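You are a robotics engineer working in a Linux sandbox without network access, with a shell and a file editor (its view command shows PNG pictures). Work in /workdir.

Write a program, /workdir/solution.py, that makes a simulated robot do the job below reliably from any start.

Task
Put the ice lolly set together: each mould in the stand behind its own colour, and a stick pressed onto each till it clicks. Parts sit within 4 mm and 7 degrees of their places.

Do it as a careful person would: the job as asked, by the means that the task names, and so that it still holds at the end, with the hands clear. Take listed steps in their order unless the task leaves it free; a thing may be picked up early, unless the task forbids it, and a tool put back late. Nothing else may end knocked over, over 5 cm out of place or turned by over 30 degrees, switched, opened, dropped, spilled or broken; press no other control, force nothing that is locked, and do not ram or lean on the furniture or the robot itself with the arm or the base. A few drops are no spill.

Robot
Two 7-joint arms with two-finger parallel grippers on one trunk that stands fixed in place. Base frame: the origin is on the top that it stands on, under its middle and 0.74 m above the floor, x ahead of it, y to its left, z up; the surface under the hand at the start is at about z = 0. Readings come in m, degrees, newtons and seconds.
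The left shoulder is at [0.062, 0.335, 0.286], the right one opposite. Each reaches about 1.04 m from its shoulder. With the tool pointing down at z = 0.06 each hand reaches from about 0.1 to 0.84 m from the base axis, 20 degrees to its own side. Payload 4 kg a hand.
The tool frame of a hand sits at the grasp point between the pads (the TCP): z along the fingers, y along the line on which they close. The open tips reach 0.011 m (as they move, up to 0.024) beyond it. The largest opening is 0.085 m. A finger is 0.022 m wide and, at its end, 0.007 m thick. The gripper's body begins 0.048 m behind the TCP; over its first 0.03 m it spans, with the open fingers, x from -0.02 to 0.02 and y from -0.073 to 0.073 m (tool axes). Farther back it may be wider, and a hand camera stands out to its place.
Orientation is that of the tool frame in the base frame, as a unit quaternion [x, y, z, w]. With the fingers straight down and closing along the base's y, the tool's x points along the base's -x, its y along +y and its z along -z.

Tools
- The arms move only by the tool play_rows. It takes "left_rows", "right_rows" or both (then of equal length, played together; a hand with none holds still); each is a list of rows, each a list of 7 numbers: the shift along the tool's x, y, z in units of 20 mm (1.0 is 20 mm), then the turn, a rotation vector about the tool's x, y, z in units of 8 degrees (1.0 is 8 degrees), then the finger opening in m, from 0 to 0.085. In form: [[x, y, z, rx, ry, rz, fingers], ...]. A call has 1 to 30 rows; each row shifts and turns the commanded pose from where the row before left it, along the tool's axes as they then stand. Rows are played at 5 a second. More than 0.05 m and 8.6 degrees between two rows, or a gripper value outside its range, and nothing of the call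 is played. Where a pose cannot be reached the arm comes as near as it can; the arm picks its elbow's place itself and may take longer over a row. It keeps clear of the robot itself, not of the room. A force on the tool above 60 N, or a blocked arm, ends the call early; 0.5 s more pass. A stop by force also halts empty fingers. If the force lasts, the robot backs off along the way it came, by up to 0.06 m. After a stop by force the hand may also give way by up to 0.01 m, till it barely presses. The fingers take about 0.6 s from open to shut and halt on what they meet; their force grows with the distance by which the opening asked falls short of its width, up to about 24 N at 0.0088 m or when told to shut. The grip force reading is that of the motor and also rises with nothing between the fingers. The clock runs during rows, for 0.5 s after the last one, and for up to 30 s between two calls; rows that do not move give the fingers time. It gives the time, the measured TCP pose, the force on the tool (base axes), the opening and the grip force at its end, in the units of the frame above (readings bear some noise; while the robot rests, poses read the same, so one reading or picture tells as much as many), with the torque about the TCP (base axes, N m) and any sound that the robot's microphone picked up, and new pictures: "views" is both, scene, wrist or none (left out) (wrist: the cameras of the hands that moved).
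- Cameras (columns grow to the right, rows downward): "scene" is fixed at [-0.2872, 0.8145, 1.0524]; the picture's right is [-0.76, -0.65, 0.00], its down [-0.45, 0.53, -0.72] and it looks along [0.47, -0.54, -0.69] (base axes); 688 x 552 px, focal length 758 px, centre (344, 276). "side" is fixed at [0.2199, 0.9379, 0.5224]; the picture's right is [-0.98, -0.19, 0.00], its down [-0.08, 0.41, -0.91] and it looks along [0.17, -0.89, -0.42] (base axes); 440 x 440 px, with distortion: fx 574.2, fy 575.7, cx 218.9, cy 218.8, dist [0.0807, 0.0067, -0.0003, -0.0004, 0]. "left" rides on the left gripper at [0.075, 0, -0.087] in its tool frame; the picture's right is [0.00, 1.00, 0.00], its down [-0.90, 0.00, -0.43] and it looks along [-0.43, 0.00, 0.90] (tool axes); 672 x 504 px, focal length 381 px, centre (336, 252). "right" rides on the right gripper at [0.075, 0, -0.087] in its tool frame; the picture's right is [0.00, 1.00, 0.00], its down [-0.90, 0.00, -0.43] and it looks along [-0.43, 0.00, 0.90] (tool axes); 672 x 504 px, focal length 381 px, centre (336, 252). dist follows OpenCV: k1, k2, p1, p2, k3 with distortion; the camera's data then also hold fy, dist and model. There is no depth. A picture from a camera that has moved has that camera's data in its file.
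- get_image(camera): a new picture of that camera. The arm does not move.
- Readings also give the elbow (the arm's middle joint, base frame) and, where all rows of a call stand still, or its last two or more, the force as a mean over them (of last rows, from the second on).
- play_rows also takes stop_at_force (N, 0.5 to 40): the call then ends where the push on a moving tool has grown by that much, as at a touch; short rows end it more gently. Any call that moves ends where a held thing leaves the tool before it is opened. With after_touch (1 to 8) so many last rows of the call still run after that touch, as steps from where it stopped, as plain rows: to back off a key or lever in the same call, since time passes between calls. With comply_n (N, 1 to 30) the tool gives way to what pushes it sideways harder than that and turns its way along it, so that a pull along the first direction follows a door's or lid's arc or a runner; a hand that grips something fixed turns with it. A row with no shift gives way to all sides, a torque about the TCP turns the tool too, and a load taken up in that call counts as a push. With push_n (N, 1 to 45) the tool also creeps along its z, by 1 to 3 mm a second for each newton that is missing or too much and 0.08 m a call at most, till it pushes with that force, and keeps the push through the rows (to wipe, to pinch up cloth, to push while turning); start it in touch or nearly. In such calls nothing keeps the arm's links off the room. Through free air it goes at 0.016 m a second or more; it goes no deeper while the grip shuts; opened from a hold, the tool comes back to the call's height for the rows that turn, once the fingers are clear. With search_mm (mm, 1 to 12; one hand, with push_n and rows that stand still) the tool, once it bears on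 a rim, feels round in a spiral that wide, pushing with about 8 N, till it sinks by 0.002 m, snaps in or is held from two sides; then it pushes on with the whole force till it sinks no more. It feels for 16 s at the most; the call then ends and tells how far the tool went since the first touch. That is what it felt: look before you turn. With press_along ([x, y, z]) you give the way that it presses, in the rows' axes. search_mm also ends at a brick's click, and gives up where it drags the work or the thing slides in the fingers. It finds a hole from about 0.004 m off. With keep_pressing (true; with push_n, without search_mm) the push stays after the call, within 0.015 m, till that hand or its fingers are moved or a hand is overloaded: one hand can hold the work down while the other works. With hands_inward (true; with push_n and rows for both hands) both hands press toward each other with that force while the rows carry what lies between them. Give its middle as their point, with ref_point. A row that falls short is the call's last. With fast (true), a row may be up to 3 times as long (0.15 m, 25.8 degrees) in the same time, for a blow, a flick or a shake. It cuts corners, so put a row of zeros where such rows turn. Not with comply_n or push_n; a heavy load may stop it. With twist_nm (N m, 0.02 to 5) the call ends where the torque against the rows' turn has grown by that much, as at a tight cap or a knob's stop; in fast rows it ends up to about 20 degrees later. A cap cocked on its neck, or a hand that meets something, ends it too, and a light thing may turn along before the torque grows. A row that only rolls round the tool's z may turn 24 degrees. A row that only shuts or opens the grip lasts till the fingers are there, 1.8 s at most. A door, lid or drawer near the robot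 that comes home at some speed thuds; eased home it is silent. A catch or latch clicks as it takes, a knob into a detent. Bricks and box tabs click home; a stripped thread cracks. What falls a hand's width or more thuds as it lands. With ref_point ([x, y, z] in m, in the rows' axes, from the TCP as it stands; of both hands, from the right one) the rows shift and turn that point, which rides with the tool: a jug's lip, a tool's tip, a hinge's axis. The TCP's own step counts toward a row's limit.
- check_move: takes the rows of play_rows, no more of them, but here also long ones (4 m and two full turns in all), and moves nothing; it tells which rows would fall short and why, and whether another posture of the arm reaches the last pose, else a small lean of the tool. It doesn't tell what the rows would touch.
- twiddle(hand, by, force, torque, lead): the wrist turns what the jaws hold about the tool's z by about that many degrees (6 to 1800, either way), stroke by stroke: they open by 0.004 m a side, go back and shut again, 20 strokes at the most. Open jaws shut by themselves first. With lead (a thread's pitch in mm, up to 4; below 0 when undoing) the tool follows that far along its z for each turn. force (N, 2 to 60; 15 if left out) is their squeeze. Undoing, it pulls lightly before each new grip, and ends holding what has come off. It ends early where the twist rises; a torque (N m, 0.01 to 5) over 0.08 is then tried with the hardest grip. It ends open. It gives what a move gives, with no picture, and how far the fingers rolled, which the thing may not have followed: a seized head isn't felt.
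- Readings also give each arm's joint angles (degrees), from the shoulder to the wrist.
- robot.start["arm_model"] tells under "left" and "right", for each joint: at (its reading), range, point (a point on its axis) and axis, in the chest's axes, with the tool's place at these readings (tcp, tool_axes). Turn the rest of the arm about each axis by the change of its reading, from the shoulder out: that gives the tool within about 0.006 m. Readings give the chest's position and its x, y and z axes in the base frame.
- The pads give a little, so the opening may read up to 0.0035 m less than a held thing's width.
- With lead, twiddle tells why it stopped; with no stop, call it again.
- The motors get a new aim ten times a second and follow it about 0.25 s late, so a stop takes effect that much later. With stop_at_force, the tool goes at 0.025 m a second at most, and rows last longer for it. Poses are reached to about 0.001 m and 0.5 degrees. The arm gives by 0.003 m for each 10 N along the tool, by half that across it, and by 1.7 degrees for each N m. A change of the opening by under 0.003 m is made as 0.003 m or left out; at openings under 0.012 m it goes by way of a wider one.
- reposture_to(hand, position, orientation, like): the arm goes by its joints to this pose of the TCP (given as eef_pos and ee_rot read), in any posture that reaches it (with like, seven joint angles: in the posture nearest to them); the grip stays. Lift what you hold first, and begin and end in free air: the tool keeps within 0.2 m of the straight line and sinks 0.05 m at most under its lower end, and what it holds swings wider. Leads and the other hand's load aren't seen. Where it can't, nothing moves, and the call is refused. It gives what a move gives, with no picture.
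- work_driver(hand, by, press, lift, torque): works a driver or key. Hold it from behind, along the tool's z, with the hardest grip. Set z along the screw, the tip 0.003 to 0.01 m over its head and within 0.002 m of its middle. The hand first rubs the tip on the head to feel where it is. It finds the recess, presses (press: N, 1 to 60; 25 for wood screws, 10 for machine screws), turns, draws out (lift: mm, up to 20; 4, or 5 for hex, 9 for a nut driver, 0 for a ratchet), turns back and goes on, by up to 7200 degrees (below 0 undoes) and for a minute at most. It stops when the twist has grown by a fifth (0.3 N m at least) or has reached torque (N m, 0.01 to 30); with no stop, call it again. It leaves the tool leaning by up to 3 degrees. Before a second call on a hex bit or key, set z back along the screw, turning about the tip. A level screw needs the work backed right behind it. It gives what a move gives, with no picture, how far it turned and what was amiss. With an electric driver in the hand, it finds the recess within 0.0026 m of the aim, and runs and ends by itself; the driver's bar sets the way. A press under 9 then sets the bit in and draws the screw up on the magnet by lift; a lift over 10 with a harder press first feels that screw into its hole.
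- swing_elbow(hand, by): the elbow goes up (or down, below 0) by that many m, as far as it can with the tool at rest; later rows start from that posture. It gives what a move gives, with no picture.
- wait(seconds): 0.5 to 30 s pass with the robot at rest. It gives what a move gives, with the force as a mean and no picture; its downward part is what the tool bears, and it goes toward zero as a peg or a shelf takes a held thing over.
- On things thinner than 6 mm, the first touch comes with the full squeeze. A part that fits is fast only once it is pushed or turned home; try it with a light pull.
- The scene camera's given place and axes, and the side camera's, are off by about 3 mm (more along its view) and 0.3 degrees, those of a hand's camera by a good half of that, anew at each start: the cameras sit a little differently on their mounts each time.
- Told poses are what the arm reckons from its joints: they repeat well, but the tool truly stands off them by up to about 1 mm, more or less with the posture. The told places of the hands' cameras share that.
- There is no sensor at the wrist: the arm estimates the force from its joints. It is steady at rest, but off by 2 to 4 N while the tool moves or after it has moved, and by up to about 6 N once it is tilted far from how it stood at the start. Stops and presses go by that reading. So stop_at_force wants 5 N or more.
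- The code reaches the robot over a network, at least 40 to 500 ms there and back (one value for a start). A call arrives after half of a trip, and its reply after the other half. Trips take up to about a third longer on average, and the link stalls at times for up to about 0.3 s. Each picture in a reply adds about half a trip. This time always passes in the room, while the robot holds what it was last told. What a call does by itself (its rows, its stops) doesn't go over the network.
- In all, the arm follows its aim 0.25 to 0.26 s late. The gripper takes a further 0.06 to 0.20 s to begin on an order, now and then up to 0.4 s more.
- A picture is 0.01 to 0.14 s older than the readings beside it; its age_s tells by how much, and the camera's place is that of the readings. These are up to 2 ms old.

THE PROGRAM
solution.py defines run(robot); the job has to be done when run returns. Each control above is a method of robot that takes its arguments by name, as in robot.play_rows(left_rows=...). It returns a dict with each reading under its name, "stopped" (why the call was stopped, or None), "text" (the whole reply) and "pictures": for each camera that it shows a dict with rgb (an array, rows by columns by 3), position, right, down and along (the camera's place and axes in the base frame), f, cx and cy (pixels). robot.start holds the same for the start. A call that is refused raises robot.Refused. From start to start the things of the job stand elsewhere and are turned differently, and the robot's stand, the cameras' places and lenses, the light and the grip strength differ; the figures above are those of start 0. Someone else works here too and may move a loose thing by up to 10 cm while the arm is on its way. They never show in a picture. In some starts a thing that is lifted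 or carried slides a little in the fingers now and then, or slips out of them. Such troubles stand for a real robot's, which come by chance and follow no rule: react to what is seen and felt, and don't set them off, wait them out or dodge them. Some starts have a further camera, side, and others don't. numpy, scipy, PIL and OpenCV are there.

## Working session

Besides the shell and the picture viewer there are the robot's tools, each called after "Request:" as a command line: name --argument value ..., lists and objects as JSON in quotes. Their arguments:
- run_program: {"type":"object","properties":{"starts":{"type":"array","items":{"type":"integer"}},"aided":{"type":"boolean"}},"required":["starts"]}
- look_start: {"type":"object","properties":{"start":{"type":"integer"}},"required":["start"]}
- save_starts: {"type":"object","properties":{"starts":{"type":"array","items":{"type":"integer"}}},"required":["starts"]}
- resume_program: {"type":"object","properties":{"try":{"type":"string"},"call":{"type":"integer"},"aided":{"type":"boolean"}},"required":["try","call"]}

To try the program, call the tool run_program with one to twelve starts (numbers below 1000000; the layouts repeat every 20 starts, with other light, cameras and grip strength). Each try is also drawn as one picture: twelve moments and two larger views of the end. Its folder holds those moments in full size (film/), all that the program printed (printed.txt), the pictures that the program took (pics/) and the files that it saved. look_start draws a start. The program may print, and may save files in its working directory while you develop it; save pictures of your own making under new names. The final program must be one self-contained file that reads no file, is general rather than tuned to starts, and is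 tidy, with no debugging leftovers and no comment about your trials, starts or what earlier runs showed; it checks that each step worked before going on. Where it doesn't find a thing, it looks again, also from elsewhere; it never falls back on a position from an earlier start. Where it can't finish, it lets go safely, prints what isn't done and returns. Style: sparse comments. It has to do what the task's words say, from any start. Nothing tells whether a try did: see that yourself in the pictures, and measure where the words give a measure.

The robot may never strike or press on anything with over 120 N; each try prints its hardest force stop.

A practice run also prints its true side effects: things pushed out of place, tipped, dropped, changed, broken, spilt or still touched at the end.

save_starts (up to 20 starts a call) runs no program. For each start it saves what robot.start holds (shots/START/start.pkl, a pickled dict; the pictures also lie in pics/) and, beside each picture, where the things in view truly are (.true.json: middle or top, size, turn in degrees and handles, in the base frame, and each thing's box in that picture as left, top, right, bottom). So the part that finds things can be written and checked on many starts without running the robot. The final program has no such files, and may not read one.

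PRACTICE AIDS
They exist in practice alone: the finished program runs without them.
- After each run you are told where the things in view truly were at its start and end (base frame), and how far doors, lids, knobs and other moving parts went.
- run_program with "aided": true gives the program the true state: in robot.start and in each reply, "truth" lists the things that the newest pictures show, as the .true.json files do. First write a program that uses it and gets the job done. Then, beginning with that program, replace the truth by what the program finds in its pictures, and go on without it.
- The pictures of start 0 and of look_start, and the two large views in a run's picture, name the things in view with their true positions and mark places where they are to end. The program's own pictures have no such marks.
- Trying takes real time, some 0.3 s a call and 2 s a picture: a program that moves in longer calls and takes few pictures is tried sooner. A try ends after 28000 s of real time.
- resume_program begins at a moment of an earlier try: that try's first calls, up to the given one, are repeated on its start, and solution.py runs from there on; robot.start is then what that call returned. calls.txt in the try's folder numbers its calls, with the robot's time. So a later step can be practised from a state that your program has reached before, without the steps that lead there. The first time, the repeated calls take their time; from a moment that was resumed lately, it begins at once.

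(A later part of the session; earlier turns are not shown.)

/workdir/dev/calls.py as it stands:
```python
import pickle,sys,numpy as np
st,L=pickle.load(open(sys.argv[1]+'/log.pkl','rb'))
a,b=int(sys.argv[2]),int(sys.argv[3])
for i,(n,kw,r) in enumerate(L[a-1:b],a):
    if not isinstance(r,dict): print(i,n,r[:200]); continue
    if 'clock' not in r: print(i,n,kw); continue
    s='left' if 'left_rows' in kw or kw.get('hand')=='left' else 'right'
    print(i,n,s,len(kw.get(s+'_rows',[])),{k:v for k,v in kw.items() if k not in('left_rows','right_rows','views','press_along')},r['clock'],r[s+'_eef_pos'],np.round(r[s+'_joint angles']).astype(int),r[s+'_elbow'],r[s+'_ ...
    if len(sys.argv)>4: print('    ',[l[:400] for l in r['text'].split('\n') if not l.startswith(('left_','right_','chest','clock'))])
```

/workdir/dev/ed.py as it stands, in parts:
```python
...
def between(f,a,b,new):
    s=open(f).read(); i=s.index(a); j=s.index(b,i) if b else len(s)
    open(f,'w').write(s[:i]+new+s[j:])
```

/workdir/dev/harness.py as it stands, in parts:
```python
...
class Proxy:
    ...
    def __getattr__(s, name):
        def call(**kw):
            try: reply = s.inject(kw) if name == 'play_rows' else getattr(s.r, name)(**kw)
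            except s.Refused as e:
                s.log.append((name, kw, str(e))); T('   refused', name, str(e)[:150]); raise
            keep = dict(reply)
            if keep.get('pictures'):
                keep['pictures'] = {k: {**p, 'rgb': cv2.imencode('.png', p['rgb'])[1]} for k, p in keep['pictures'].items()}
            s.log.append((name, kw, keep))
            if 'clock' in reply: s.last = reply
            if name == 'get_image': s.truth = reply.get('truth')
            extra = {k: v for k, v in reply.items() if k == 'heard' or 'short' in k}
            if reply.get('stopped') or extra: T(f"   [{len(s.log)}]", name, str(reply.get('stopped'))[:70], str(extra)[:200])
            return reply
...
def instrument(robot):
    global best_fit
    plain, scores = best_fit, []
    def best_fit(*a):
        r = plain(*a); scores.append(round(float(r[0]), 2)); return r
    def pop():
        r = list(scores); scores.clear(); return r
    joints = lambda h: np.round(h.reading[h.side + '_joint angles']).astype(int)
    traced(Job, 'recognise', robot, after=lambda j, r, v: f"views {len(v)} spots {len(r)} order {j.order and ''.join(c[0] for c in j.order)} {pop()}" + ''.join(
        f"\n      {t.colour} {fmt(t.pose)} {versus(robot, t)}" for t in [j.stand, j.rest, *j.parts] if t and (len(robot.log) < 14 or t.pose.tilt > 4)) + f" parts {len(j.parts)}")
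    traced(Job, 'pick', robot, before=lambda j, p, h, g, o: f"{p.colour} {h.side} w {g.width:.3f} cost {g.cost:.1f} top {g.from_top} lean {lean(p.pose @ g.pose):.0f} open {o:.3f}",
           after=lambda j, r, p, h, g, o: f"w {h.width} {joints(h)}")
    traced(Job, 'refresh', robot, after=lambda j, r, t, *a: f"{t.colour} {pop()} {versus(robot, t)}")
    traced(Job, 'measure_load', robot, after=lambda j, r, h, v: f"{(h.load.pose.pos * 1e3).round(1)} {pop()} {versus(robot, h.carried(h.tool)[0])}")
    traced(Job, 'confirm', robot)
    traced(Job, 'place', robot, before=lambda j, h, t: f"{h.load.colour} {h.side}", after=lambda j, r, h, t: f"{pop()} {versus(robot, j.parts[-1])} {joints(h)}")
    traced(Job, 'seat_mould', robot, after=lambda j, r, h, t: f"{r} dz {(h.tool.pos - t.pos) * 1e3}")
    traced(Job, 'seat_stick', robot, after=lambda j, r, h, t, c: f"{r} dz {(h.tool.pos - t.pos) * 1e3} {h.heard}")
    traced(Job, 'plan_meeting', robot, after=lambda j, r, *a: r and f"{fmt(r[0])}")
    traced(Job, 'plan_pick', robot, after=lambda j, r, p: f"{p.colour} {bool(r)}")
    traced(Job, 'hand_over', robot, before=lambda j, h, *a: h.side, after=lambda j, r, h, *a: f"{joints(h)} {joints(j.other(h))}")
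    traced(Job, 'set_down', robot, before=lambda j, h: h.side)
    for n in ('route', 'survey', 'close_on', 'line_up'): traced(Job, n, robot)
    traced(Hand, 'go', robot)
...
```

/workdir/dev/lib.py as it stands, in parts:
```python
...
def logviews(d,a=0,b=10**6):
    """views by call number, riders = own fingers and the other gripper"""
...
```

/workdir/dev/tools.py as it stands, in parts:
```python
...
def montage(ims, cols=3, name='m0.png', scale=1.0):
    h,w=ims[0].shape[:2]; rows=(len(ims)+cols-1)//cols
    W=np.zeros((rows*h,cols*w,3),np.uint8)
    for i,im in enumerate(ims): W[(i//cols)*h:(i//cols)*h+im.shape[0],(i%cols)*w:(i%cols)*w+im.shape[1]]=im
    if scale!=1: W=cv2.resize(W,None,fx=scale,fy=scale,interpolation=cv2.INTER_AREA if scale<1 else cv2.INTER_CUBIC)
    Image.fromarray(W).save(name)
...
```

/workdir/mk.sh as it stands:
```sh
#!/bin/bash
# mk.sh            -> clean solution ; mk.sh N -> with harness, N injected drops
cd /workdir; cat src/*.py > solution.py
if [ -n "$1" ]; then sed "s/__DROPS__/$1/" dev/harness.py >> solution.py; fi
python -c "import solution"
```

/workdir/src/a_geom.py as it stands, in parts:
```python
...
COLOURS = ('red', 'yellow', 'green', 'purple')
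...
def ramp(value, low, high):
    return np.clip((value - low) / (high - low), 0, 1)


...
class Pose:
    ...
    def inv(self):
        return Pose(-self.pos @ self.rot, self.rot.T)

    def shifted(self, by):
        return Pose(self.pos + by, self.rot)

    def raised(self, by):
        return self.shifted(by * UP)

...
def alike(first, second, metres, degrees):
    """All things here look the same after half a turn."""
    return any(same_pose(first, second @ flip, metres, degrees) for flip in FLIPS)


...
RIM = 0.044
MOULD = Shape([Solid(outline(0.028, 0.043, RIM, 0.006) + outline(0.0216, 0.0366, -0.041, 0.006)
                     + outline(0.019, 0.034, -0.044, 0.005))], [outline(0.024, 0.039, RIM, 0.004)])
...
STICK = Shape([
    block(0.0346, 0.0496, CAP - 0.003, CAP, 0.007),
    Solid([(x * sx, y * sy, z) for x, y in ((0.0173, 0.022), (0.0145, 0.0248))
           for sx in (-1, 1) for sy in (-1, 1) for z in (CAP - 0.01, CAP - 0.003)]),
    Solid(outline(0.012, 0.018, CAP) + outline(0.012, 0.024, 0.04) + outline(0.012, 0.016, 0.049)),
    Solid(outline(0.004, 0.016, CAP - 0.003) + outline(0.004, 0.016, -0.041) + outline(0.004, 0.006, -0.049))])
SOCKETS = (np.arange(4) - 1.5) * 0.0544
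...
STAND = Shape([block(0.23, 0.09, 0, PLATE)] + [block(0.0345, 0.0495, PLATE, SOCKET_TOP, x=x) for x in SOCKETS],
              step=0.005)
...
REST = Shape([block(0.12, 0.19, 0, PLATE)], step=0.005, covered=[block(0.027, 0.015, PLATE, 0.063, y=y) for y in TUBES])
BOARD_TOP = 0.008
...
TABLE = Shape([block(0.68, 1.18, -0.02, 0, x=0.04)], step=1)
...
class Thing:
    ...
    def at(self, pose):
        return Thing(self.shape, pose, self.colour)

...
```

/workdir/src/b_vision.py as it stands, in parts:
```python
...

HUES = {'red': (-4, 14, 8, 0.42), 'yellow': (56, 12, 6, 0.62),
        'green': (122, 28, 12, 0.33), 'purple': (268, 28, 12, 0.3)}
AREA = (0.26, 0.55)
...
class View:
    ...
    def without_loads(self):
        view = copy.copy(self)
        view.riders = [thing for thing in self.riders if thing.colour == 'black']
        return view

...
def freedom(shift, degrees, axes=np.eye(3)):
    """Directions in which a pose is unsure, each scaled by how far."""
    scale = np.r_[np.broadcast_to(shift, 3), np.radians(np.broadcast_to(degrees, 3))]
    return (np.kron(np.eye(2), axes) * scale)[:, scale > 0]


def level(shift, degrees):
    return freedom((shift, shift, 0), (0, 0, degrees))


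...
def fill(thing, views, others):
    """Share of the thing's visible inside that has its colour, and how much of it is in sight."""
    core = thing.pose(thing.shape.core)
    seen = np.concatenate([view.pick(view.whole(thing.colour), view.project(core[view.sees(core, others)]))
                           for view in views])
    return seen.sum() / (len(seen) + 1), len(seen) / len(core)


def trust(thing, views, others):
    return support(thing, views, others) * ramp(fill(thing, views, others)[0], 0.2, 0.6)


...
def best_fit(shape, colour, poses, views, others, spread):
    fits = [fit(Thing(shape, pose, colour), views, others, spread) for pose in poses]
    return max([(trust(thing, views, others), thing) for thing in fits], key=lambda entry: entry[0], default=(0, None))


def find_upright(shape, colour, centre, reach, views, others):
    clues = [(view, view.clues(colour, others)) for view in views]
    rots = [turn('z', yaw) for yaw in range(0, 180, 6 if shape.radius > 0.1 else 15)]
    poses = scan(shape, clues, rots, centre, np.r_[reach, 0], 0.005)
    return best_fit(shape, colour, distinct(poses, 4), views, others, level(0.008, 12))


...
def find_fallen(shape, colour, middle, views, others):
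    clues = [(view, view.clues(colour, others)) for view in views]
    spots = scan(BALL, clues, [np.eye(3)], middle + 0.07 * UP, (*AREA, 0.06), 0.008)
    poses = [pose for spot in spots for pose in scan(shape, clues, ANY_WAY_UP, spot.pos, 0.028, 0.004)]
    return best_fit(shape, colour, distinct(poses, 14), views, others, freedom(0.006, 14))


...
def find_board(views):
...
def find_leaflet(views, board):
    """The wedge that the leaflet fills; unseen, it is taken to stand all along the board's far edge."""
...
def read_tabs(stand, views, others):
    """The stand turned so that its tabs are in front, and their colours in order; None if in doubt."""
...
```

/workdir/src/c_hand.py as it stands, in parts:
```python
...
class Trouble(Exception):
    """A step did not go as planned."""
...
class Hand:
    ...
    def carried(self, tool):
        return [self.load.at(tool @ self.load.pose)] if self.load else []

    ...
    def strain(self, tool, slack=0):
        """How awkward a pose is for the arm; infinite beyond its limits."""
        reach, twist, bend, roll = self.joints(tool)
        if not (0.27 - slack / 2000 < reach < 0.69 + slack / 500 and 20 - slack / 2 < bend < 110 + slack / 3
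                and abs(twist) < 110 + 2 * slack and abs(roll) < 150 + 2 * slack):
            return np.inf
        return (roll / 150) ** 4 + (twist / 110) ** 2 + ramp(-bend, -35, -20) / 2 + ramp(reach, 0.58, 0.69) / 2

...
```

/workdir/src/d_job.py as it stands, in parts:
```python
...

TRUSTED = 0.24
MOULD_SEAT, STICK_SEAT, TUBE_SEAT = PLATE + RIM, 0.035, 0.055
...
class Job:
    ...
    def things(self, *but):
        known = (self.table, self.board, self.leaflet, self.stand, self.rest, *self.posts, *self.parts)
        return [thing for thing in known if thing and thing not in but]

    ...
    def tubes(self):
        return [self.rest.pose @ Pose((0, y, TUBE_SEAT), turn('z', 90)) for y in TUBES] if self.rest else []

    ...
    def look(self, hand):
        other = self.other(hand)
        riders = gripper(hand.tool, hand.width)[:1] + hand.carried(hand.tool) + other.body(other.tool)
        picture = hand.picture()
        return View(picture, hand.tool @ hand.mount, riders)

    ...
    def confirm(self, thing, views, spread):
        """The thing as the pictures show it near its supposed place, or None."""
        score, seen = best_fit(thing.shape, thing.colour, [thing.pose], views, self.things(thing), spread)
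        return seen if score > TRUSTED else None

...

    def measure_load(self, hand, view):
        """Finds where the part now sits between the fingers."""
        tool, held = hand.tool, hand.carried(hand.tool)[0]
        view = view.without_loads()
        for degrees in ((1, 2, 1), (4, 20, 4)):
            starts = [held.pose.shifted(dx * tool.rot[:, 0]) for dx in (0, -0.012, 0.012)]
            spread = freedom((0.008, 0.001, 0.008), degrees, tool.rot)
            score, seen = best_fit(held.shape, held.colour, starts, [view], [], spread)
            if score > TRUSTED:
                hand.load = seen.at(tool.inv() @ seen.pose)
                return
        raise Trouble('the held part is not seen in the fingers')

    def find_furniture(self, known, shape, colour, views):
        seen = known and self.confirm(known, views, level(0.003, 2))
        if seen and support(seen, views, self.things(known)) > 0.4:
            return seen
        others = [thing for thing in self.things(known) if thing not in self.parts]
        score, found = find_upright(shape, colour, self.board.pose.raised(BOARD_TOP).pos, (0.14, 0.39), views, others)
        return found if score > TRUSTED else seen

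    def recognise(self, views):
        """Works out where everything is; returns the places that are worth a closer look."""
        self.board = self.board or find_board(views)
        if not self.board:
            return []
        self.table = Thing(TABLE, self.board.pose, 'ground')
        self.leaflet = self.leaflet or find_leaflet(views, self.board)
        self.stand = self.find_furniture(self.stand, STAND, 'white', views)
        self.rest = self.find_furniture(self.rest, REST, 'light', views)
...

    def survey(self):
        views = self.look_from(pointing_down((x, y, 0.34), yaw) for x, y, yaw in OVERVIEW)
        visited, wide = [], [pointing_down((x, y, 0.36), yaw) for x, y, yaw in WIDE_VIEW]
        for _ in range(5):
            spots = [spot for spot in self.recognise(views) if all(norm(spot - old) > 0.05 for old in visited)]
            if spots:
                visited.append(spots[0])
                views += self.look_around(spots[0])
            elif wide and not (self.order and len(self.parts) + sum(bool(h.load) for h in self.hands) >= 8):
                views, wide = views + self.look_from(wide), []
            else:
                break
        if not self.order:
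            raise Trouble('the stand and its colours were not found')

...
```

View /workdir/m0.png

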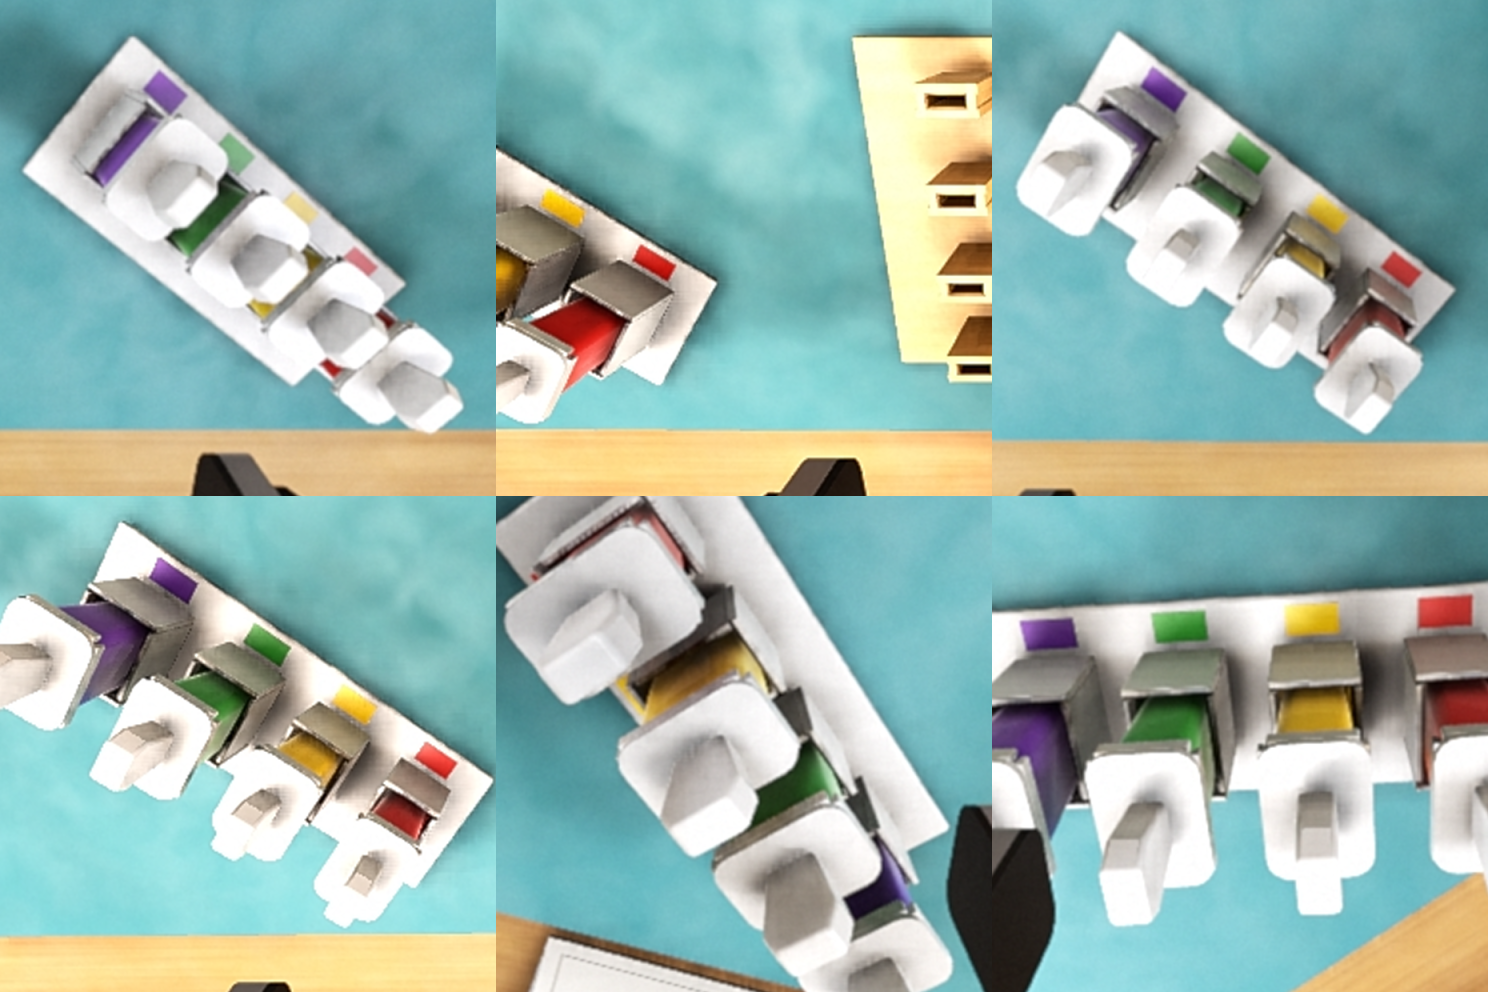

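```bash
cd /workdir && python - <<'E'
from dev.ed import *
between('src/d_job.py','    def measure_load','    def find_furniture','''    def measure_load(self, hand, view):
        """Finds where the part now sits between the fingers; it is taken as turned only if that is plain to see."""
        tool, held, views = hand.tool, hand.carried(hand.tool)[0], [view.without_loads()]
        starts = [held.pose.shifted(dx * tool.rot[:, 0]) for dx in (0, -0.012, 0.012)]
        slid, turned = (best_fit(held.shape, held.colour, starts, views, [], freedom((0.008, 0.001, 0.008), degrees, tool.rot))
                        for degrees in (0, (4, 15, 4)))
        score, seen = turned if turned[0] > slid[0] + 0.07 else slid
        if score < TRUSTED:
            raise Trouble('the held part is not seen in the fingers')
        hand.load = seen.at(tool.inv() @ seen.pose)

''')
between('src/d_job.py','    def recognise','    def survey','''    def find_seated(self, views):
        """Adds the sticks in the rest, and the moulds and sticks in the stand."""
        sockets = [self.stand.pose @ Pose((x, 0, MOULD_SEAT)) for x in SOCKETS] if self.stand else []
        for pose in self.tubes() + [socket.raised(STICK_SEAT) for socket in sockets]:
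            score, stick = best_fit(STICK, 'white', [pose], views, self.things(), freedom(0.003, (0, 0, 3)))
            if score > CERTAIN:
                self.parts.append(stick)
        sticks = list(self.parts)
        for socket in sockets:
            shares = {c: fill(Thing(MOULD, socket, c), views, self.things()) for c in COLOURS}
            mould = Thing(MOULD, socket, max(shares, key=shares.get))
            if not any(alike(stick.pose, socket.raised(STICK_SEAT), 0.007, 10) for stick in sticks):
                mould = self.confirm(mould, views, level(0.002, 2))
            if mould and shares[mould.colour] > 0.25 and mould.colour not in (p.colour for p in self.parts):
                self.parts.append(mould)

    def missing(self):
        wanted = Counter([*COLOURS, *['white'] * 4])
        wanted.subtract(part.colour for part in self.parts + [hand.load for hand in self.hands if hand.load])
        return list(wanted.elements())

    def recognise(self, views):
        """Works out where everything is; returns the places that are worth a closer look."""
        self.board = self.board or find_board(views)
        if not self.board:
            return []
        self.table = Thing(TABLE, self.board.pose, 'ground')
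        self.leaflet = self.leaflet or find_leaflet(views, self.board)
        self.stand = self.find_furniture(self.stand, STAND, 'white', views)
        self.rest = self.find_furniture(self.rest, REST, 'light', views)
        middle, self.parts, spots = self.board.pose, [], []
        self.find_seated(views)
        for colour in self.missing():
            if colour in COLOURS:
                score, part = find_upright(MOULD, colour, middle.raised(BOARD_TOP + RIM).pos, AREA, views, self.things())
                self.parts += [part] if score > CERTAIN else []
        for colour in self.missing():
            score, part = find_fallen(MOULD if colour in COLOURS else STICK, colour, middle.pos, views, self.things())
            spots += [part.pose.pos] if part else []
            if score > TRUSTED:
                self.parts.append(part)
            elif colour == 'white':
                break
        tabs = self.stand and read_tabs(self.stand, views, self.things(self.stand))
        self.stand, self.order = tabs or (self.stand, None)
        return spots + ([self.stand.pose.pos] if self.stand and not tabs else [])

''')
sub('src/d_job.py',("TRUSTED = 0.24","TRUSTED, CERTAIN = 0.24, 0.3"),
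("not (self.order and len(self.parts) + sum(bool(h.load) for h in self.hands) >= 8)","(self.missing() or not self.order)"))
sub('src/b_vision.py',("'yellow': (56, 12, 6, 0.62)","'yellow': (54, 12, 6, 0.62)"),
('''    """Share of the thing's visible inside that has its colour, and how much of it is in sight."""''','''    """Share of the thing's visible surface that has its colour."""'''),
("return seen.sum() / (len(seen) + 1), len(seen) / len(core)","return seen.sum() / (len(seen) + 5)"),
("ramp(fill(thing, views, others)[0], 0.2, 0.6)","ramp(fill(thing, views, others), 0.15, 0.5)"))
sub('src/c_hand.py',("ramp(-bend, -35, -20) / 2","ramp(-bend, -28, -20) / 2"))
sub('dev/harness.py',("(len(robot.log) < 14 or t.pose.tilt > 4)","t.pose.tilt > 4"),
("if reply.get('stopped') or extra:","if (reply.get('stopped') and 'changed by as' not in reply['stopped']) or (extra and 'snap' not in str(extra)):"))
E
cat > tr.sh <<'E'
#!/bin/bash
# brief trace: troubles and recoveries
for d in "$@"; do echo "== $d"; awk '/INJECTED|!!|left the tool|recognise|^      |hand_over|set_down|plan_meeting|top False|False|END|refused|short|Error|Trace|File|stopped/ {print}' $d/trace.txt | cut -c1-${W:-170}; done
E
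chmod +x tr.sh; ./mk.sh 2
```

```text
(no output)
```

Request:
run_program --starts '[4,1]' --aided true

```text
start 4: the program ran to its end; ended at 814 s after 285 calls; force stops 0; side effects: none; picture: runs/009_start4/film.png
truly, at the start (base frame, m): lolly stand middle [0.29, 0.05, 0.031], turned -90.0 degrees; red lolly mould middle [0.34, 0.373, 0.052], turned -78.0 degrees; yellow lolly mould middle [0.254, 0.249, 0.052], turned -111.0 degrees; green lolly mould middle [0.23, 0.35, 0.052], turned -90.0 degrees; purple lolly mould middle [0.35, 0.26, 0.052], turned -90.0 degrees; lolly stick middle [0.22, -0.21, 0.063], turned 0.0 degrees; lolly stick middle [0.267, -0.21, 0.063], turned 0.0 degrees; lolly stick middle [0.313, -0.21, 0.063], turned 0.0 degrees; lolly stick middle [0.36, -0.21, 0.063], turned 0.0 degrees; lolly set leaflet middle [0.552, 0.271, 0.133], turned -88.0 degrees; stick rest middle [0.29, -0.21, 0.039], turned -90.0 degrees; teal prep board middle [0.29, 0.05, 0.004], turned -90.0 degrees
truly, at the end (base frame, m): lolly stand middle [0.29, 0.05, 0.031], turned -90.0 degrees; red lolly mould middle [0.29, 0.132, 0.057], turned -90.0 degrees; yellow lolly mould middle [0.289, 0.078, 0.057], turned -90.0 degrees; green lolly mould middle [0.291, 0.024, 0.057], turned -90.0 degrees; purple lolly mould middle [0.29, -0.03, 0.057], turned -91.0 degrees; lolly stick middle [0.291, 0.024, 0.092], turned -90.0 degrees; lolly stick middle [0.29, 0.132, 0.092], turned -90.0 degrees; lolly stick middle [0.289, 0.078, 0.092], turned -91.0 degrees; lolly stick middle [0.29, -0.03, 0.092], turned -90.0 degrees; lolly set leaflet middle [0.552, 0.271, 0.133], turned -88.0 degrees; stick rest middle [0.291, -0.21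, 0.039], turned -90.0 degrees
Looking again: a part slipped out of the fingers.
Looking again: a part slipped out of the fingers.
Looking again: the right hand has no clear way.
Looking again: the left hand has no clear way.
The set is put together.

start 1: the program ran to its end; ended at 771 s after 277 calls; force stops 0; side effects: none; picture: runs/009_start1/film.png
truly, at the start (base frame, m): lolly stand middle [0.317, 0.025, 0.031], turned -82.0 degrees; red lolly mould middle [0.386, 0.301, 0.052], turned 161.0 degrees; yellow lolly mould middle [0.26, 0.205, 0.052], turned -90.0 degrees; green lolly mould middle [0.255, 0.305, 0.052], turned -90.0 degrees; purple lolly mould middle [0.375, 0.215, 0.052], turned -90.0 degrees; lolly stick middle [0.244, -0.255, 0.063], turned 0.0 degrees; lolly stick middle [0.291, -0.255, 0.063], turned 0.0 degrees; lolly stick middle [0.338, -0.255, 0.063], turned 0.0 degrees; lolly stick middle [0.384, -0.255, 0.063], turned 0.0 degrees; lolly set leaflet middle [0.593, 0.208, 0.133], turned -90.0 degrees; stick rest middle [0.314, -0.255, 0.039], turned -90.0 degrees; teal prep board middle [0.315, 0.005, 0.004], turned -90.0 degrees
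truly, at the end (base frame, m): lolly stand middle [0.316, 0.025, 0.031], turned -82.0 degrees; red lolly mould middle [0.304, 0.106, 0.057], turned 98.0 degrees; yellow lolly mould middle [0.312, 0.052, 0.057], turned -82.0 degrees; green lolly mould middle [0.32, -0.001, 0.057], turned 98.0 degrees; purple lolly mould middle [0.328, -0.055, 0.057], turned -82.0 degrees; lolly stick middle [0.328, -0.055, 0.092], turned -82.0 degrees; lolly stick middle [0.312, 0.052, 0.092], turned -81.0 degrees; lolly stick middle [0.304, 0.106, 0.092], turned -83.0 degrees; lolly stick middle [0.32, -0.001, 0.092], turned -81.0 degrees; stick rest middle [0.316, -0.256, 0.039], turned -90.0 degrees; lolly set leaflet middle [0.593, 0.208, 0.133], turned -90.0 degrees
Looking again: a part slipped out of the fingers.
Looking again: a part slipped out of the fingers.
Looking again: a part slipped out of the fingers.
The set is put together.
```

```bash
cd /workdir; ./tr.sh runs/009_* | head -120
```

```text
== runs/009_start1
  [11] recognise 5.2s views 4 spots 0 order rygp [0.58, 0.54, 0.52, 0.52, 0.5, 0.52, 0.08, 0.08, 0.09, 0.05, 0.0, 0.0, 0.0, 0.0, 0.55, 0.55, 0.56, 0.56] parts 8
   INJECTED DROP
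   [60] play_rows the held thing left the tool {}
  !! [60] go Trouble('a part slipped out of the fingers')
  [70] recognise 6.7s views 4 spots 3 order None [0.5, 0.65, 0.53, 0.58, 0.56, 0.58, 0.0, 0.0, 0.05, 0.0, 0.41, 0.11, 0.02, 0.6, 0.01, 0.13, 0.05, 0.21] parts 6
  [77] recognise 10.0s views 7 spots 2 order rygp [0.46, 0.66, 0.53, 0.58, 0.56, 0.58, 0.0, 0.0, 0.03, 0.0, 0.44, 0.09, 0.03, 0.68, 0.0, 0.11, 0.02, 0.65]
      green (0.3148,0.0528,0.1136) yaw -69 tilt 88 err [ 0.8 -0.2 -0.4] tilt 88 parts 7
  [84] recognise 13.7s views 10 spots 2 order rygp [0.56, 0.67, 0.53, 0.58, 0.56, 0.58, 0.0, 0.0, 0.02, 0.0, 0.46, 0.08, 0.04, 0.68, 0.0, 0.09, 0.02, 0.65]
      green (0.3148,0.0528,0.1137) yaw -68 tilt 88 err [ 0.8 -0.2 -0.3] tilt 88 parts 7
  [107] recognise 21.3s views 18 spots 2 order rygp [0.56, 0.57, 0.53, 0.54, 0.53, 0.54, 0.0, 0.0, 0.03, 0.0, 0.45, 0.09, 0.04, 0.68, 0.01, 0.1, 0.01, 0.64]
      green (0.3148,0.0529,0.1136) yaw -69 tilt 88 err [ 0.8 -0.1 -0.4] tilt 88 parts 7
292s [107] pick green left w 0.039 cost 2.0 top False lean 2 open 0.061
  [112] plan_meeting 2.7s (0.3500,-0.0800,0.2000) yaw 90 tilt 150
327s [112] hand_over left
   INJECTED DROP
   [113] play_rows the held thing left the tool {}
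  !! [113] go Trouble('a part slipped out of the fingers')
  [124] recognise 3.8s views 4 spots 2 order None [0.5, 0.61, 0.51, 0.53, 0.52, 0.53, 0.0, 0.0, 0.06, 0.0, 0.56, 0.51, 0.0, 0.6, 0.15, 0.56]
      green (0.3700,-0.1330,0.0289) yaw 178 tilt 89 err [ 0.  -1.   0.9] tilt 88 parts 8
  [133] recognise 6.2s views 7 spots 1 order rygp [0.52, 0.6, 0.51, 0.52, 0.49, 0.46, 0.0, 0.0, 0.05, 0.0, 0.56, 0.51, 0.0, 0.6, 0.11, 0.56]
      green (0.3699,-0.1326,0.0289) yaw 178 tilt 89 err [-0.1 -0.6  0.9] tilt 88 parts 8
398s [133] pick green right w 0.024 cost 2.0 top False lean 2 open 0.046
  [139] plan_meeting 2.2s (0.3500,0.1200,0.2000) yaw -90 tilt 150
424s [139] hand_over right
  [149] hand_over 0.5s [-51   1 -26  98   0  81  26] [-15  26   8 131 -60  73 -22]
   [170] play_rows stopped in row 5 (right hand): it sank and bears again, or is held fro {'heard': 'snap'}
   [179] play_rows stopped in row 10 (right hand): the held thing left the tool; the comm {'heard': 'thud'}
  !! [179] go Trouble('a part slipped out of the fingers')
  [188] recognise 3.5s views 4 spots 2 order None [0.55, 0.56, 0.51, 0.0, 0.0, 0.51, 0.57, 0.0, 0.0, 0.0, 0.51, 0.56, 0.6, 0.51]
      white (0.3129,-0.1382,0.0370) yaw 169 tilt 113 err [-0.1 -0.2  1. ] tilt 113 parts 8
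  [194] recognise 5.5s views 7 spots 1 order rygp [0.52, 0.6, 0.45, 0.0, 0.0, 0.49, 0.57, 0.0, 0.0, 0.0, 0.49, 0.57, 0.62, 0.53]
      white (0.3124,-0.1379,0.0359) yaw 167 tilt 113 err [-0.6  0.1 -0.1] tilt 113 parts 8
558s [194] pick white right w 0.035 cost 2.3 top False lean 8 open 0.057
  [200] plan_meeting 0.4s (0.3500,0.1200,0.2000) yaw -90 tilt 148
583s [200] hand_over right
  [211] hand_over 0.6s [-35   0 -10  98   0  82  25] [  0  41  33 132 -66  91  -2]
   [219] play_rows stopped in row 5 (left hand): it sank and bears again, or is held from {'heard': 'snap'}
   [237] play_rows stopped in row 5 (right hand): it sank and bears again, or is held fro {'heard': 'snap'}
   [253] play_rows stopped in row 5 (right hand): it sank and bears again, or is held fro {'heard': 'snap'}
  [265] recognise 1.3s views 4 spots 1 order None [0.55, 0.63, 0.0, 0.0, 0.0, 0.0, 0.56, 0.49, 0.5, 0.5] parts 8
  [273] recognise 2.1s views 7 spots 0 order rygp [0.53, 0.56, 0.0, 0.0, 0.0, 0.0, 0.49, 0.49, 0.49, 0.47] parts 8
END [] 770.7 cpu 101
== runs/009_start4
  [12] recognise 5.5s views 4 spots 1 order None [0.6, 0.61, 0.51, 0.52, 0.53, 0.53, 0.01, 0.03, 0.05, 0.05, 0.0, 0.0, 0.0, 0.0, 0.59, 0.5, 0.55, 0.58] parts 8
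  [24] recognise 6.7s views 7 spots 0 order rygp [0.56, 0.55, 0.51, 0.52, 0.53, 0.53, 0.02, 0.09, 0.08, 0.08, 0.0, 0.0, 0.0, 0.0, 0.55, 0.54, 0.53, 0.54] parts 8
   INJECTED DROP
   [31] play_rows the held thing left the tool {}
  !! [31] go Trouble('a part slipped out of the fingers')
  [41] recognise 3.7s views 4 spots 1 order None [0.55, 0.68, 0.54, 0.56, 0.55, 0.57, 0.01, 0.0, 0.03, 0.01, 0.0, 0.45, 0.0, 0.0, 0.56, 0.57, 0.55] parts 8
  [52] recognise 5.5s views 7 spots 0 order rygp [0.53, 0.55, 0.52, 0.54, 0.56, 0.57, 0.08, 0.0, 0.07, 0.02, 0.0, 0.49, 0.0, 0.0, 0.52, 0.56, 0.52] parts 8
   INJECTED DROP
   [74] play_rows the held thing left the tool {}
  !! [74] go Trouble('a part slipped out of the fingers')
  [83] recognise 4.1s views 4 spots 2 order None [0.56, 0.65, 0.52, 0.55, 0.54, 0.53, 0.01, 0.0, 0.01, 0.0, 0.0, 0.47, 0.0, 0.55, 0.55, 0.12, 0.38]
      green (0.2323,0.4091,0.0340) yaw 116 tilt 108 err [ 7.3 -2.9 13. ] tilt 88 parts 8
  [89] recognise 6.1s views 7 spots 2 order None [0.54, 0.64, 0.52, 0.55, 0.54, 0.53, 0.01, 0.0, 0.01, 0.0, 0.0, 0.47, 0.0, 0.55, 0.61, 0.06, 0.53]
      green (0.2251,0.4118,0.0204) yaw -91 tilt 89 err [ 0.1 -0.2 -0.6] tilt 88 parts 8
  [100] recognise 8.3s views 10 spots 1 order rygp [0.51, 0.53, 0.49, 0.54, 0.54, 0.53, 0.07, 0.0, 0.04, 0.0, 0.0, 0.47, 0.0, 0.56, 0.62, 0.07, 0.53]
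      green (0.2250,0.4118,0.0201) yaw 89 tilt 89 err [ 0.  -0.2 -0.9] tilt 88 parts 8
310s [100] pick green right w 0.039 cost 2.6 top False lean 17 open 0.061
  !! [101] route Trouble('the right hand has no clear way')
  [112] recognise 3.8s views 4 spots 2 order None [0.54, 0.64, 0.53, 0.55, 0.54, 0.55, 0.02, 0.0, 0.02, 0.0, 0.0, 0.43, 0.0, 0.54, 0.57, 0.06, 0.38]
      green (0.2322,0.4107,0.0326) yaw 113 tilt 107 err [ 7.2 -1.3 11.6] tilt 88 parts 8
  [121] recognise 6.0s views 7 spots 2 order None [0.52, 0.64, 0.53, 0.55, 0.54, 0.55, 0.05, 0.0, 0.02, 0.0, 0.0, 0.43, 0.0, 0.54, 0.59, 0.06, 0.53]
      green (0.2247,0.4118,0.0199) yaw 91 tilt 89 err [-0.3 -0.2 -1.1] tilt 88 parts 8
  [133] recognise 8.5s views 10 spots 1 order rygp [0.52, 0.54, 0.52, 0.54, 0.54, 0.55, 0.07, 0.0, 0.05, 0.0, 0.0, 0.5, 0.0, 0.6, 0.59, 0.07, 0.53]
      green (0.2247,0.4118,0.0196) yaw 92 tilt 89 err [-0.3 -0.2 -1.4] tilt 88 parts 8
429s [133] pick green right w 0.038 cost 2.9 top False lean 17 open 0.060
  [140] plan_meeting 2.8s (0.3500,0.1200,0.2000) yaw -35 tilt 138
459s [140] hand_over right
  [151] hand_over 0.5s [-48   1 -23  98   0  82  25] [-51  44 -38 121 -39  62  29]
   [188] play_rows stopped in row 5 (right hand): it sank and bears again, or is held fro {'heard': 'snap'}
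   [204] play_rows stopped in row 5 (right hand): it sank and bears again, or is held fro {'heard': 'snap'}
  !! [207] route Trouble('the left hand has no clear way')
  [217] recognise 1.5s views 4 spots 1 order None [0.52, 0.59, 0.47, 0.02, 0.0, 0.52, 0.53, 0.48, 0.0, 0.0, 0.5, 0.57] parts 8
  [225] recognise 2.5s views 7 spots 0 order rygp [0.49, 0.52, 0.47, 0.01, 0.0, 0.52, 0.42, 0.48, 0.0, 0.0, 0.56, 0.58] parts 8
  [240] seat_stick 0.0s False dz [-1.7 -1.6  9.1] 
   [245] play_rows stopped in row 5 (right hand): it sank and bears again, or is held fro {'heard': 'snap'}
   [261] play_rows stopped in row 5 (right hand): it sank and bears again, or is held fro {'heard': 'snap'}
  [273] recognise 1.3s views 4 spots 1 order None [0.54, 0.66, 0.0, 0.01, 0.0, 0.0, 0.54, 0.48, 0.49, 0.48] parts 8
  [281] recognise 2.2s views 7 spots 0 order rygp [0.51, 0.56, 0.0, 0.01, 0.0, 0.0, 0.44, 0.48, 0.46, 0.44] parts 8
END [] 813.8 cpu 85
```

```bash
cd /workdir && awk '/\[204\]/,/\[249\]/' runs/009_start4/trace.txt | cut -c1-150; python dev/calls.py runs/009_start4 236 245 | cut -c1-200; awk '/\[194\] plan_pick/,/\[222\]/' runs/009_start1/trace.txt | cut -c1-150
```

```text
   [204] play_rows stopped in row 5 (right hand): it sank and bears again, or is held fro {'heard': 'snap'}
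  [204] seat_stick 0.0s True dz [0.1 2.3 0.4] snap
  [207] place 0.7s [0.52] err [-0.2 -2.2 -0. ] tilt 0 dyaw 0.2 [ 49  30 -19  91  11  62 -71]
  [207] plan_pick 0.0s white True
604s [207] pick white left w 0.012 cost 0.0 top True lean 0 open 0.034
  !! [207] route Trouble('the left hand has no clear way')
  [217] recognise 1.5s views 4 spots 1 order None [0.52, 0.59, 0.47, 0.02, 0.0, 0.52, 0.53, 0.48, 0.0, 0.0, 0.5, 0.57] parts 8
  [225] recognise 2.5s views 7 spots 0 order rygp [0.49, 0.52, 0.47, 0.01, 0.0, 0.52, 0.42, 0.48, 0.0, 0.0, 0.56, 0.58] parts 8
  [225] plan_pick 0.0s white True
654s [225] pick white right w 0.012 cost 0.3 top True lean 20 open 0.034
  [227] refresh 0.0s white [0.47] err [0.4 0.2 0.8] tilt 0 dyaw 0.6
  [230] pick 0.2s w 0.0119 [ 43  21 -15 134  23  45  14]
670s [230] place white right
  [234] measure_load 0.1s [ 7.9  0.1 41. ] [0.45, 0.53] err [-1.4 -0.2  1.2] tilt 0 dyaw -0.3
  [234] refresh 0.0s green [0.63] err [ 0.6 -0.9 -0. ] tilt 0 dyaw -0.5
  [237] measure_load 0.1s [ 7.9  0.1 41. ] [0.5, 0.5] err [-1.6 -0.6  1.3] tilt 7 dyaw -0.3
  [237] refresh 0.0s green [0.68] err [ 0.5 -0.6 -0. ] tilt 0 dyaw -0.2
  [240] seat_stick 0.0s False dz [-1.7 -1.6  9.1] 
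  [242] measure_load 0.1s [ 8.   0.1 40.9] [0.51, 0.53] err [-1.5 -0.3  1.9] tilt 6 dyaw -0.0
  [242] refresh 0.0s green [0.69] err [-0.1 -0.3 -0. ] tilt 0 dyaw -0.1
   [245] play_rows stopped in row 5 (right hand): it sank and bears again, or is held fro {'heard': 'snap'}
  [245] seat_stick 0.0s True dz [1.9 1.5 1.3] snap
  [248] place 1.1s [0.46] err [-0.1 -1.3 -0. ] tilt 1 dyaw -0.1 [ 46  29  -4  92  -9  69 -46]
  [248] plan_pick 0.0s white True
726s [248] pick white right w 0.012 cost 0.0 top True lean 0 open 0.034
  [250] refresh 0.0s white [0.43] err [ 0.1 -0.1  1.4] tilt 0 dyaw 1.0
  [253] pick 0.2s w 0.0119 [  8  23 -18 125  12  34  57]
737s [253] place white right
  [255] measure_load 0.1s [-1.6  0.  40.9] [0.46, 0.46] err [-0.5 -0.1 -0.1] tilt 1 dyaw 0.0
  [255] refresh 0.0s purple [0.61] err [ 0.3 -0.7 -0. ] tilt 0 dyaw -0.2
  [258] measure_load 0.1s [-1.5  0.  40.8] [0.45, 0.44] err [-0.3 -1.   0.6] tilt 1 dyaw 0.5
  [258] refresh 0.0s purple [0.62] err [-0.  -0.8 -0. ] tilt 0 dyaw -0.1
   [261] play_rows stopped in row 5 (right hand): it sank and bears again, or is held fro {'heard': 'snap'}
  [261] seat_stick 0.0s True dz [1.4 1.4 0.5] snap
  [264] place 0.7s [0.51] err [-1.  -1.8 -0. ] tilt 0 dyaw -0.1 [ 40  18 -15 108   6  54 -58]
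  [273] recognise 1.3s views 4 spots 1 order None [0.54, 0.66, 0.0, 0.01, 0.0, 0.0, 0.54, 0.48, 0.49, 0.48] parts 8
  [281] recognise 2.2s views 7 spots 0 order rygp [0.51, 0.56, 0.0, 0.01, 0.0, 0.0, 0.44, 0.48, 0.46, 0.44] parts 8
END [] 813.8 cpu 85
236 play_rows right 4 {} 687.8 [0.2896, 0.0225, 0.204] [ 47  27  -4  93  -9  68 -47] [0.1908, -0.1951, 0.6619] [3.0, -0.1, -1.1] 0.0119 
237 get_image {'camera': 'right'}
238 play_rows right 2 {} 689.5 [0.2895, 0.0224, 0.2039] [ 47  27  -4  93  -9  68 -47] [0.1908, -0.1951, 0.6619] [2.8, -0.3, -1.0] 0.0119 
239 play_rows right 19 {'stop_at_force': 6} 693.7 [0.2901, 0.0218, 0.1445] [ 48  31  -4  98  -9  58 -46] [0.2101, -0.1739, 0.647] [2.0, 1.0, 0.0] 0.0119 stopped in row 17 (right hand): the force on th
240 play_rows right 5 {'push_n': 30, 'search_mm': 3} 711.1 [0.2878, 0.021, 0.1428] [ 47  31  -4  99  -9  58 -46] [0.21, -0.176, 0.6469] [1.4, 1.0, 7.3] 0.0119 
241 play_rows right 5 {} 712.8 [0.2894, 0.0212, 0.2005] [ 48  27  -4  94  -8  68 -48] [0.192, -0.194, 0.6609] [1.5, -1.2, -0.9] 0.0119 
242 get_image {'camera': 'right'}
243 play_rows right 2 {} 714.6 [0.2906, 0.0228, 0.2032] [ 47  27  -4  93  -8  69 -47] [0.194, -0.194, 0.6611] [2.3, -0.2, -1.3] 0.0119 
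244 play_rows right 19 {'stop_at_force': 6} 719.0 [0.2912, 0.0227, 0.1407] [ 47  32  -4  98  -9  58 -46] [0.2151, -0.172, 0.644] [1.0, -0.9, -1.0] 0.0119 stopped in row 18 (right hand): the force on t
245 play_rows right 5 {'push_n': 30, 'search_mm': 3} 722.8 [0.2927, 0.0244, 0.1349] [ 46  34  -4  96  -9  60 -44] [0.226, -0.1661, 0.636] [3.6, 0.8, -0.1] 0.0119 stopped in row 5 (right hand): it sank
  [194] plan_pick 0.1s white True
558s [194] pick white right w 0.035 cost 2.3 top False lean 8 open 0.057
  [197] refresh 0.0s white [0.58] err [-0.6 -0.4 -0.1] tilt 113
  [200] pick 0.2s w 0.0347 [  9  42 -47 122  49  46 -13]
  [200] plan_meeting 0.4s (0.3500,0.1200,0.2000) yaw -90 tilt 148
583s [200] hand_over right
  [202] measure_load 0.2s [-7.3 -0.3 24.8] [0.46, 0.5] err [-1.   0.3 -9.7] tilt 78
  [204] refresh 0.0s white [0.53] err [-0.1  0.9 -0. ] tilt 78
  [211] hand_over 0.6s [-35   0 -10  98   0  82  25] [  0  41  33 132 -66  91  -2]
616s [211] place white left
  [213] measure_load 0.1s [-5.5 -0.1 40.4] [0.57, 0.57] err [0.7 0.3 1.9] tilt 0 dyaw -0.2
  [213] refresh 0.0s yellow [0.58] err [ 0.4  0.6 -0. ] tilt 0 dyaw -0.1
  [216] measure_load 0.1s [-5.6 -0.1 40.5] [0.53, 0.53] err [0.1 0.6 1.7] tilt 0 dyaw -0.2
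  [216] refresh 0.0s yellow [0.59] err [ 0.   0.5 -0. ] tilt 0 dyaw 0.4
   [219] play_rows stopped in row 5 (left hand): it sank and bears again, or is held from {'heard': 'snap'}
  [219] seat_stick 0.0s True dz [ 0.3 -2.5  1.9] snap
  [222] place 0.7s [0.59] err [ 0.   1.5 -0. ] tilt 0 dyaw -0.6 [ 71  14  19 114   6  48 -65]
```

```bash
cd /workdir && python - <<'E'
exec(open('dev/lib.py').read())
V=logviews('runs/009_start1',107,215)
print(list(V))
k=[i for i in V if 107<i<113 or 133<i<149 or 194<i<212]
print(k)
montage([V[i].rgb.astype(np.uint8) for i in k][:9],3,scale=0.7)
E
```

```text
[107, 109, 115, 118, 120, 124, 127, 130, 133, 136, 141, 143, 151, 154, 159, 162, 167, 173, 175, 181, 183, 185, 188, 190, 192, 194, 197, 202, 204, 213]
[109, 136, 141, 143, 197, 202, 204]
```

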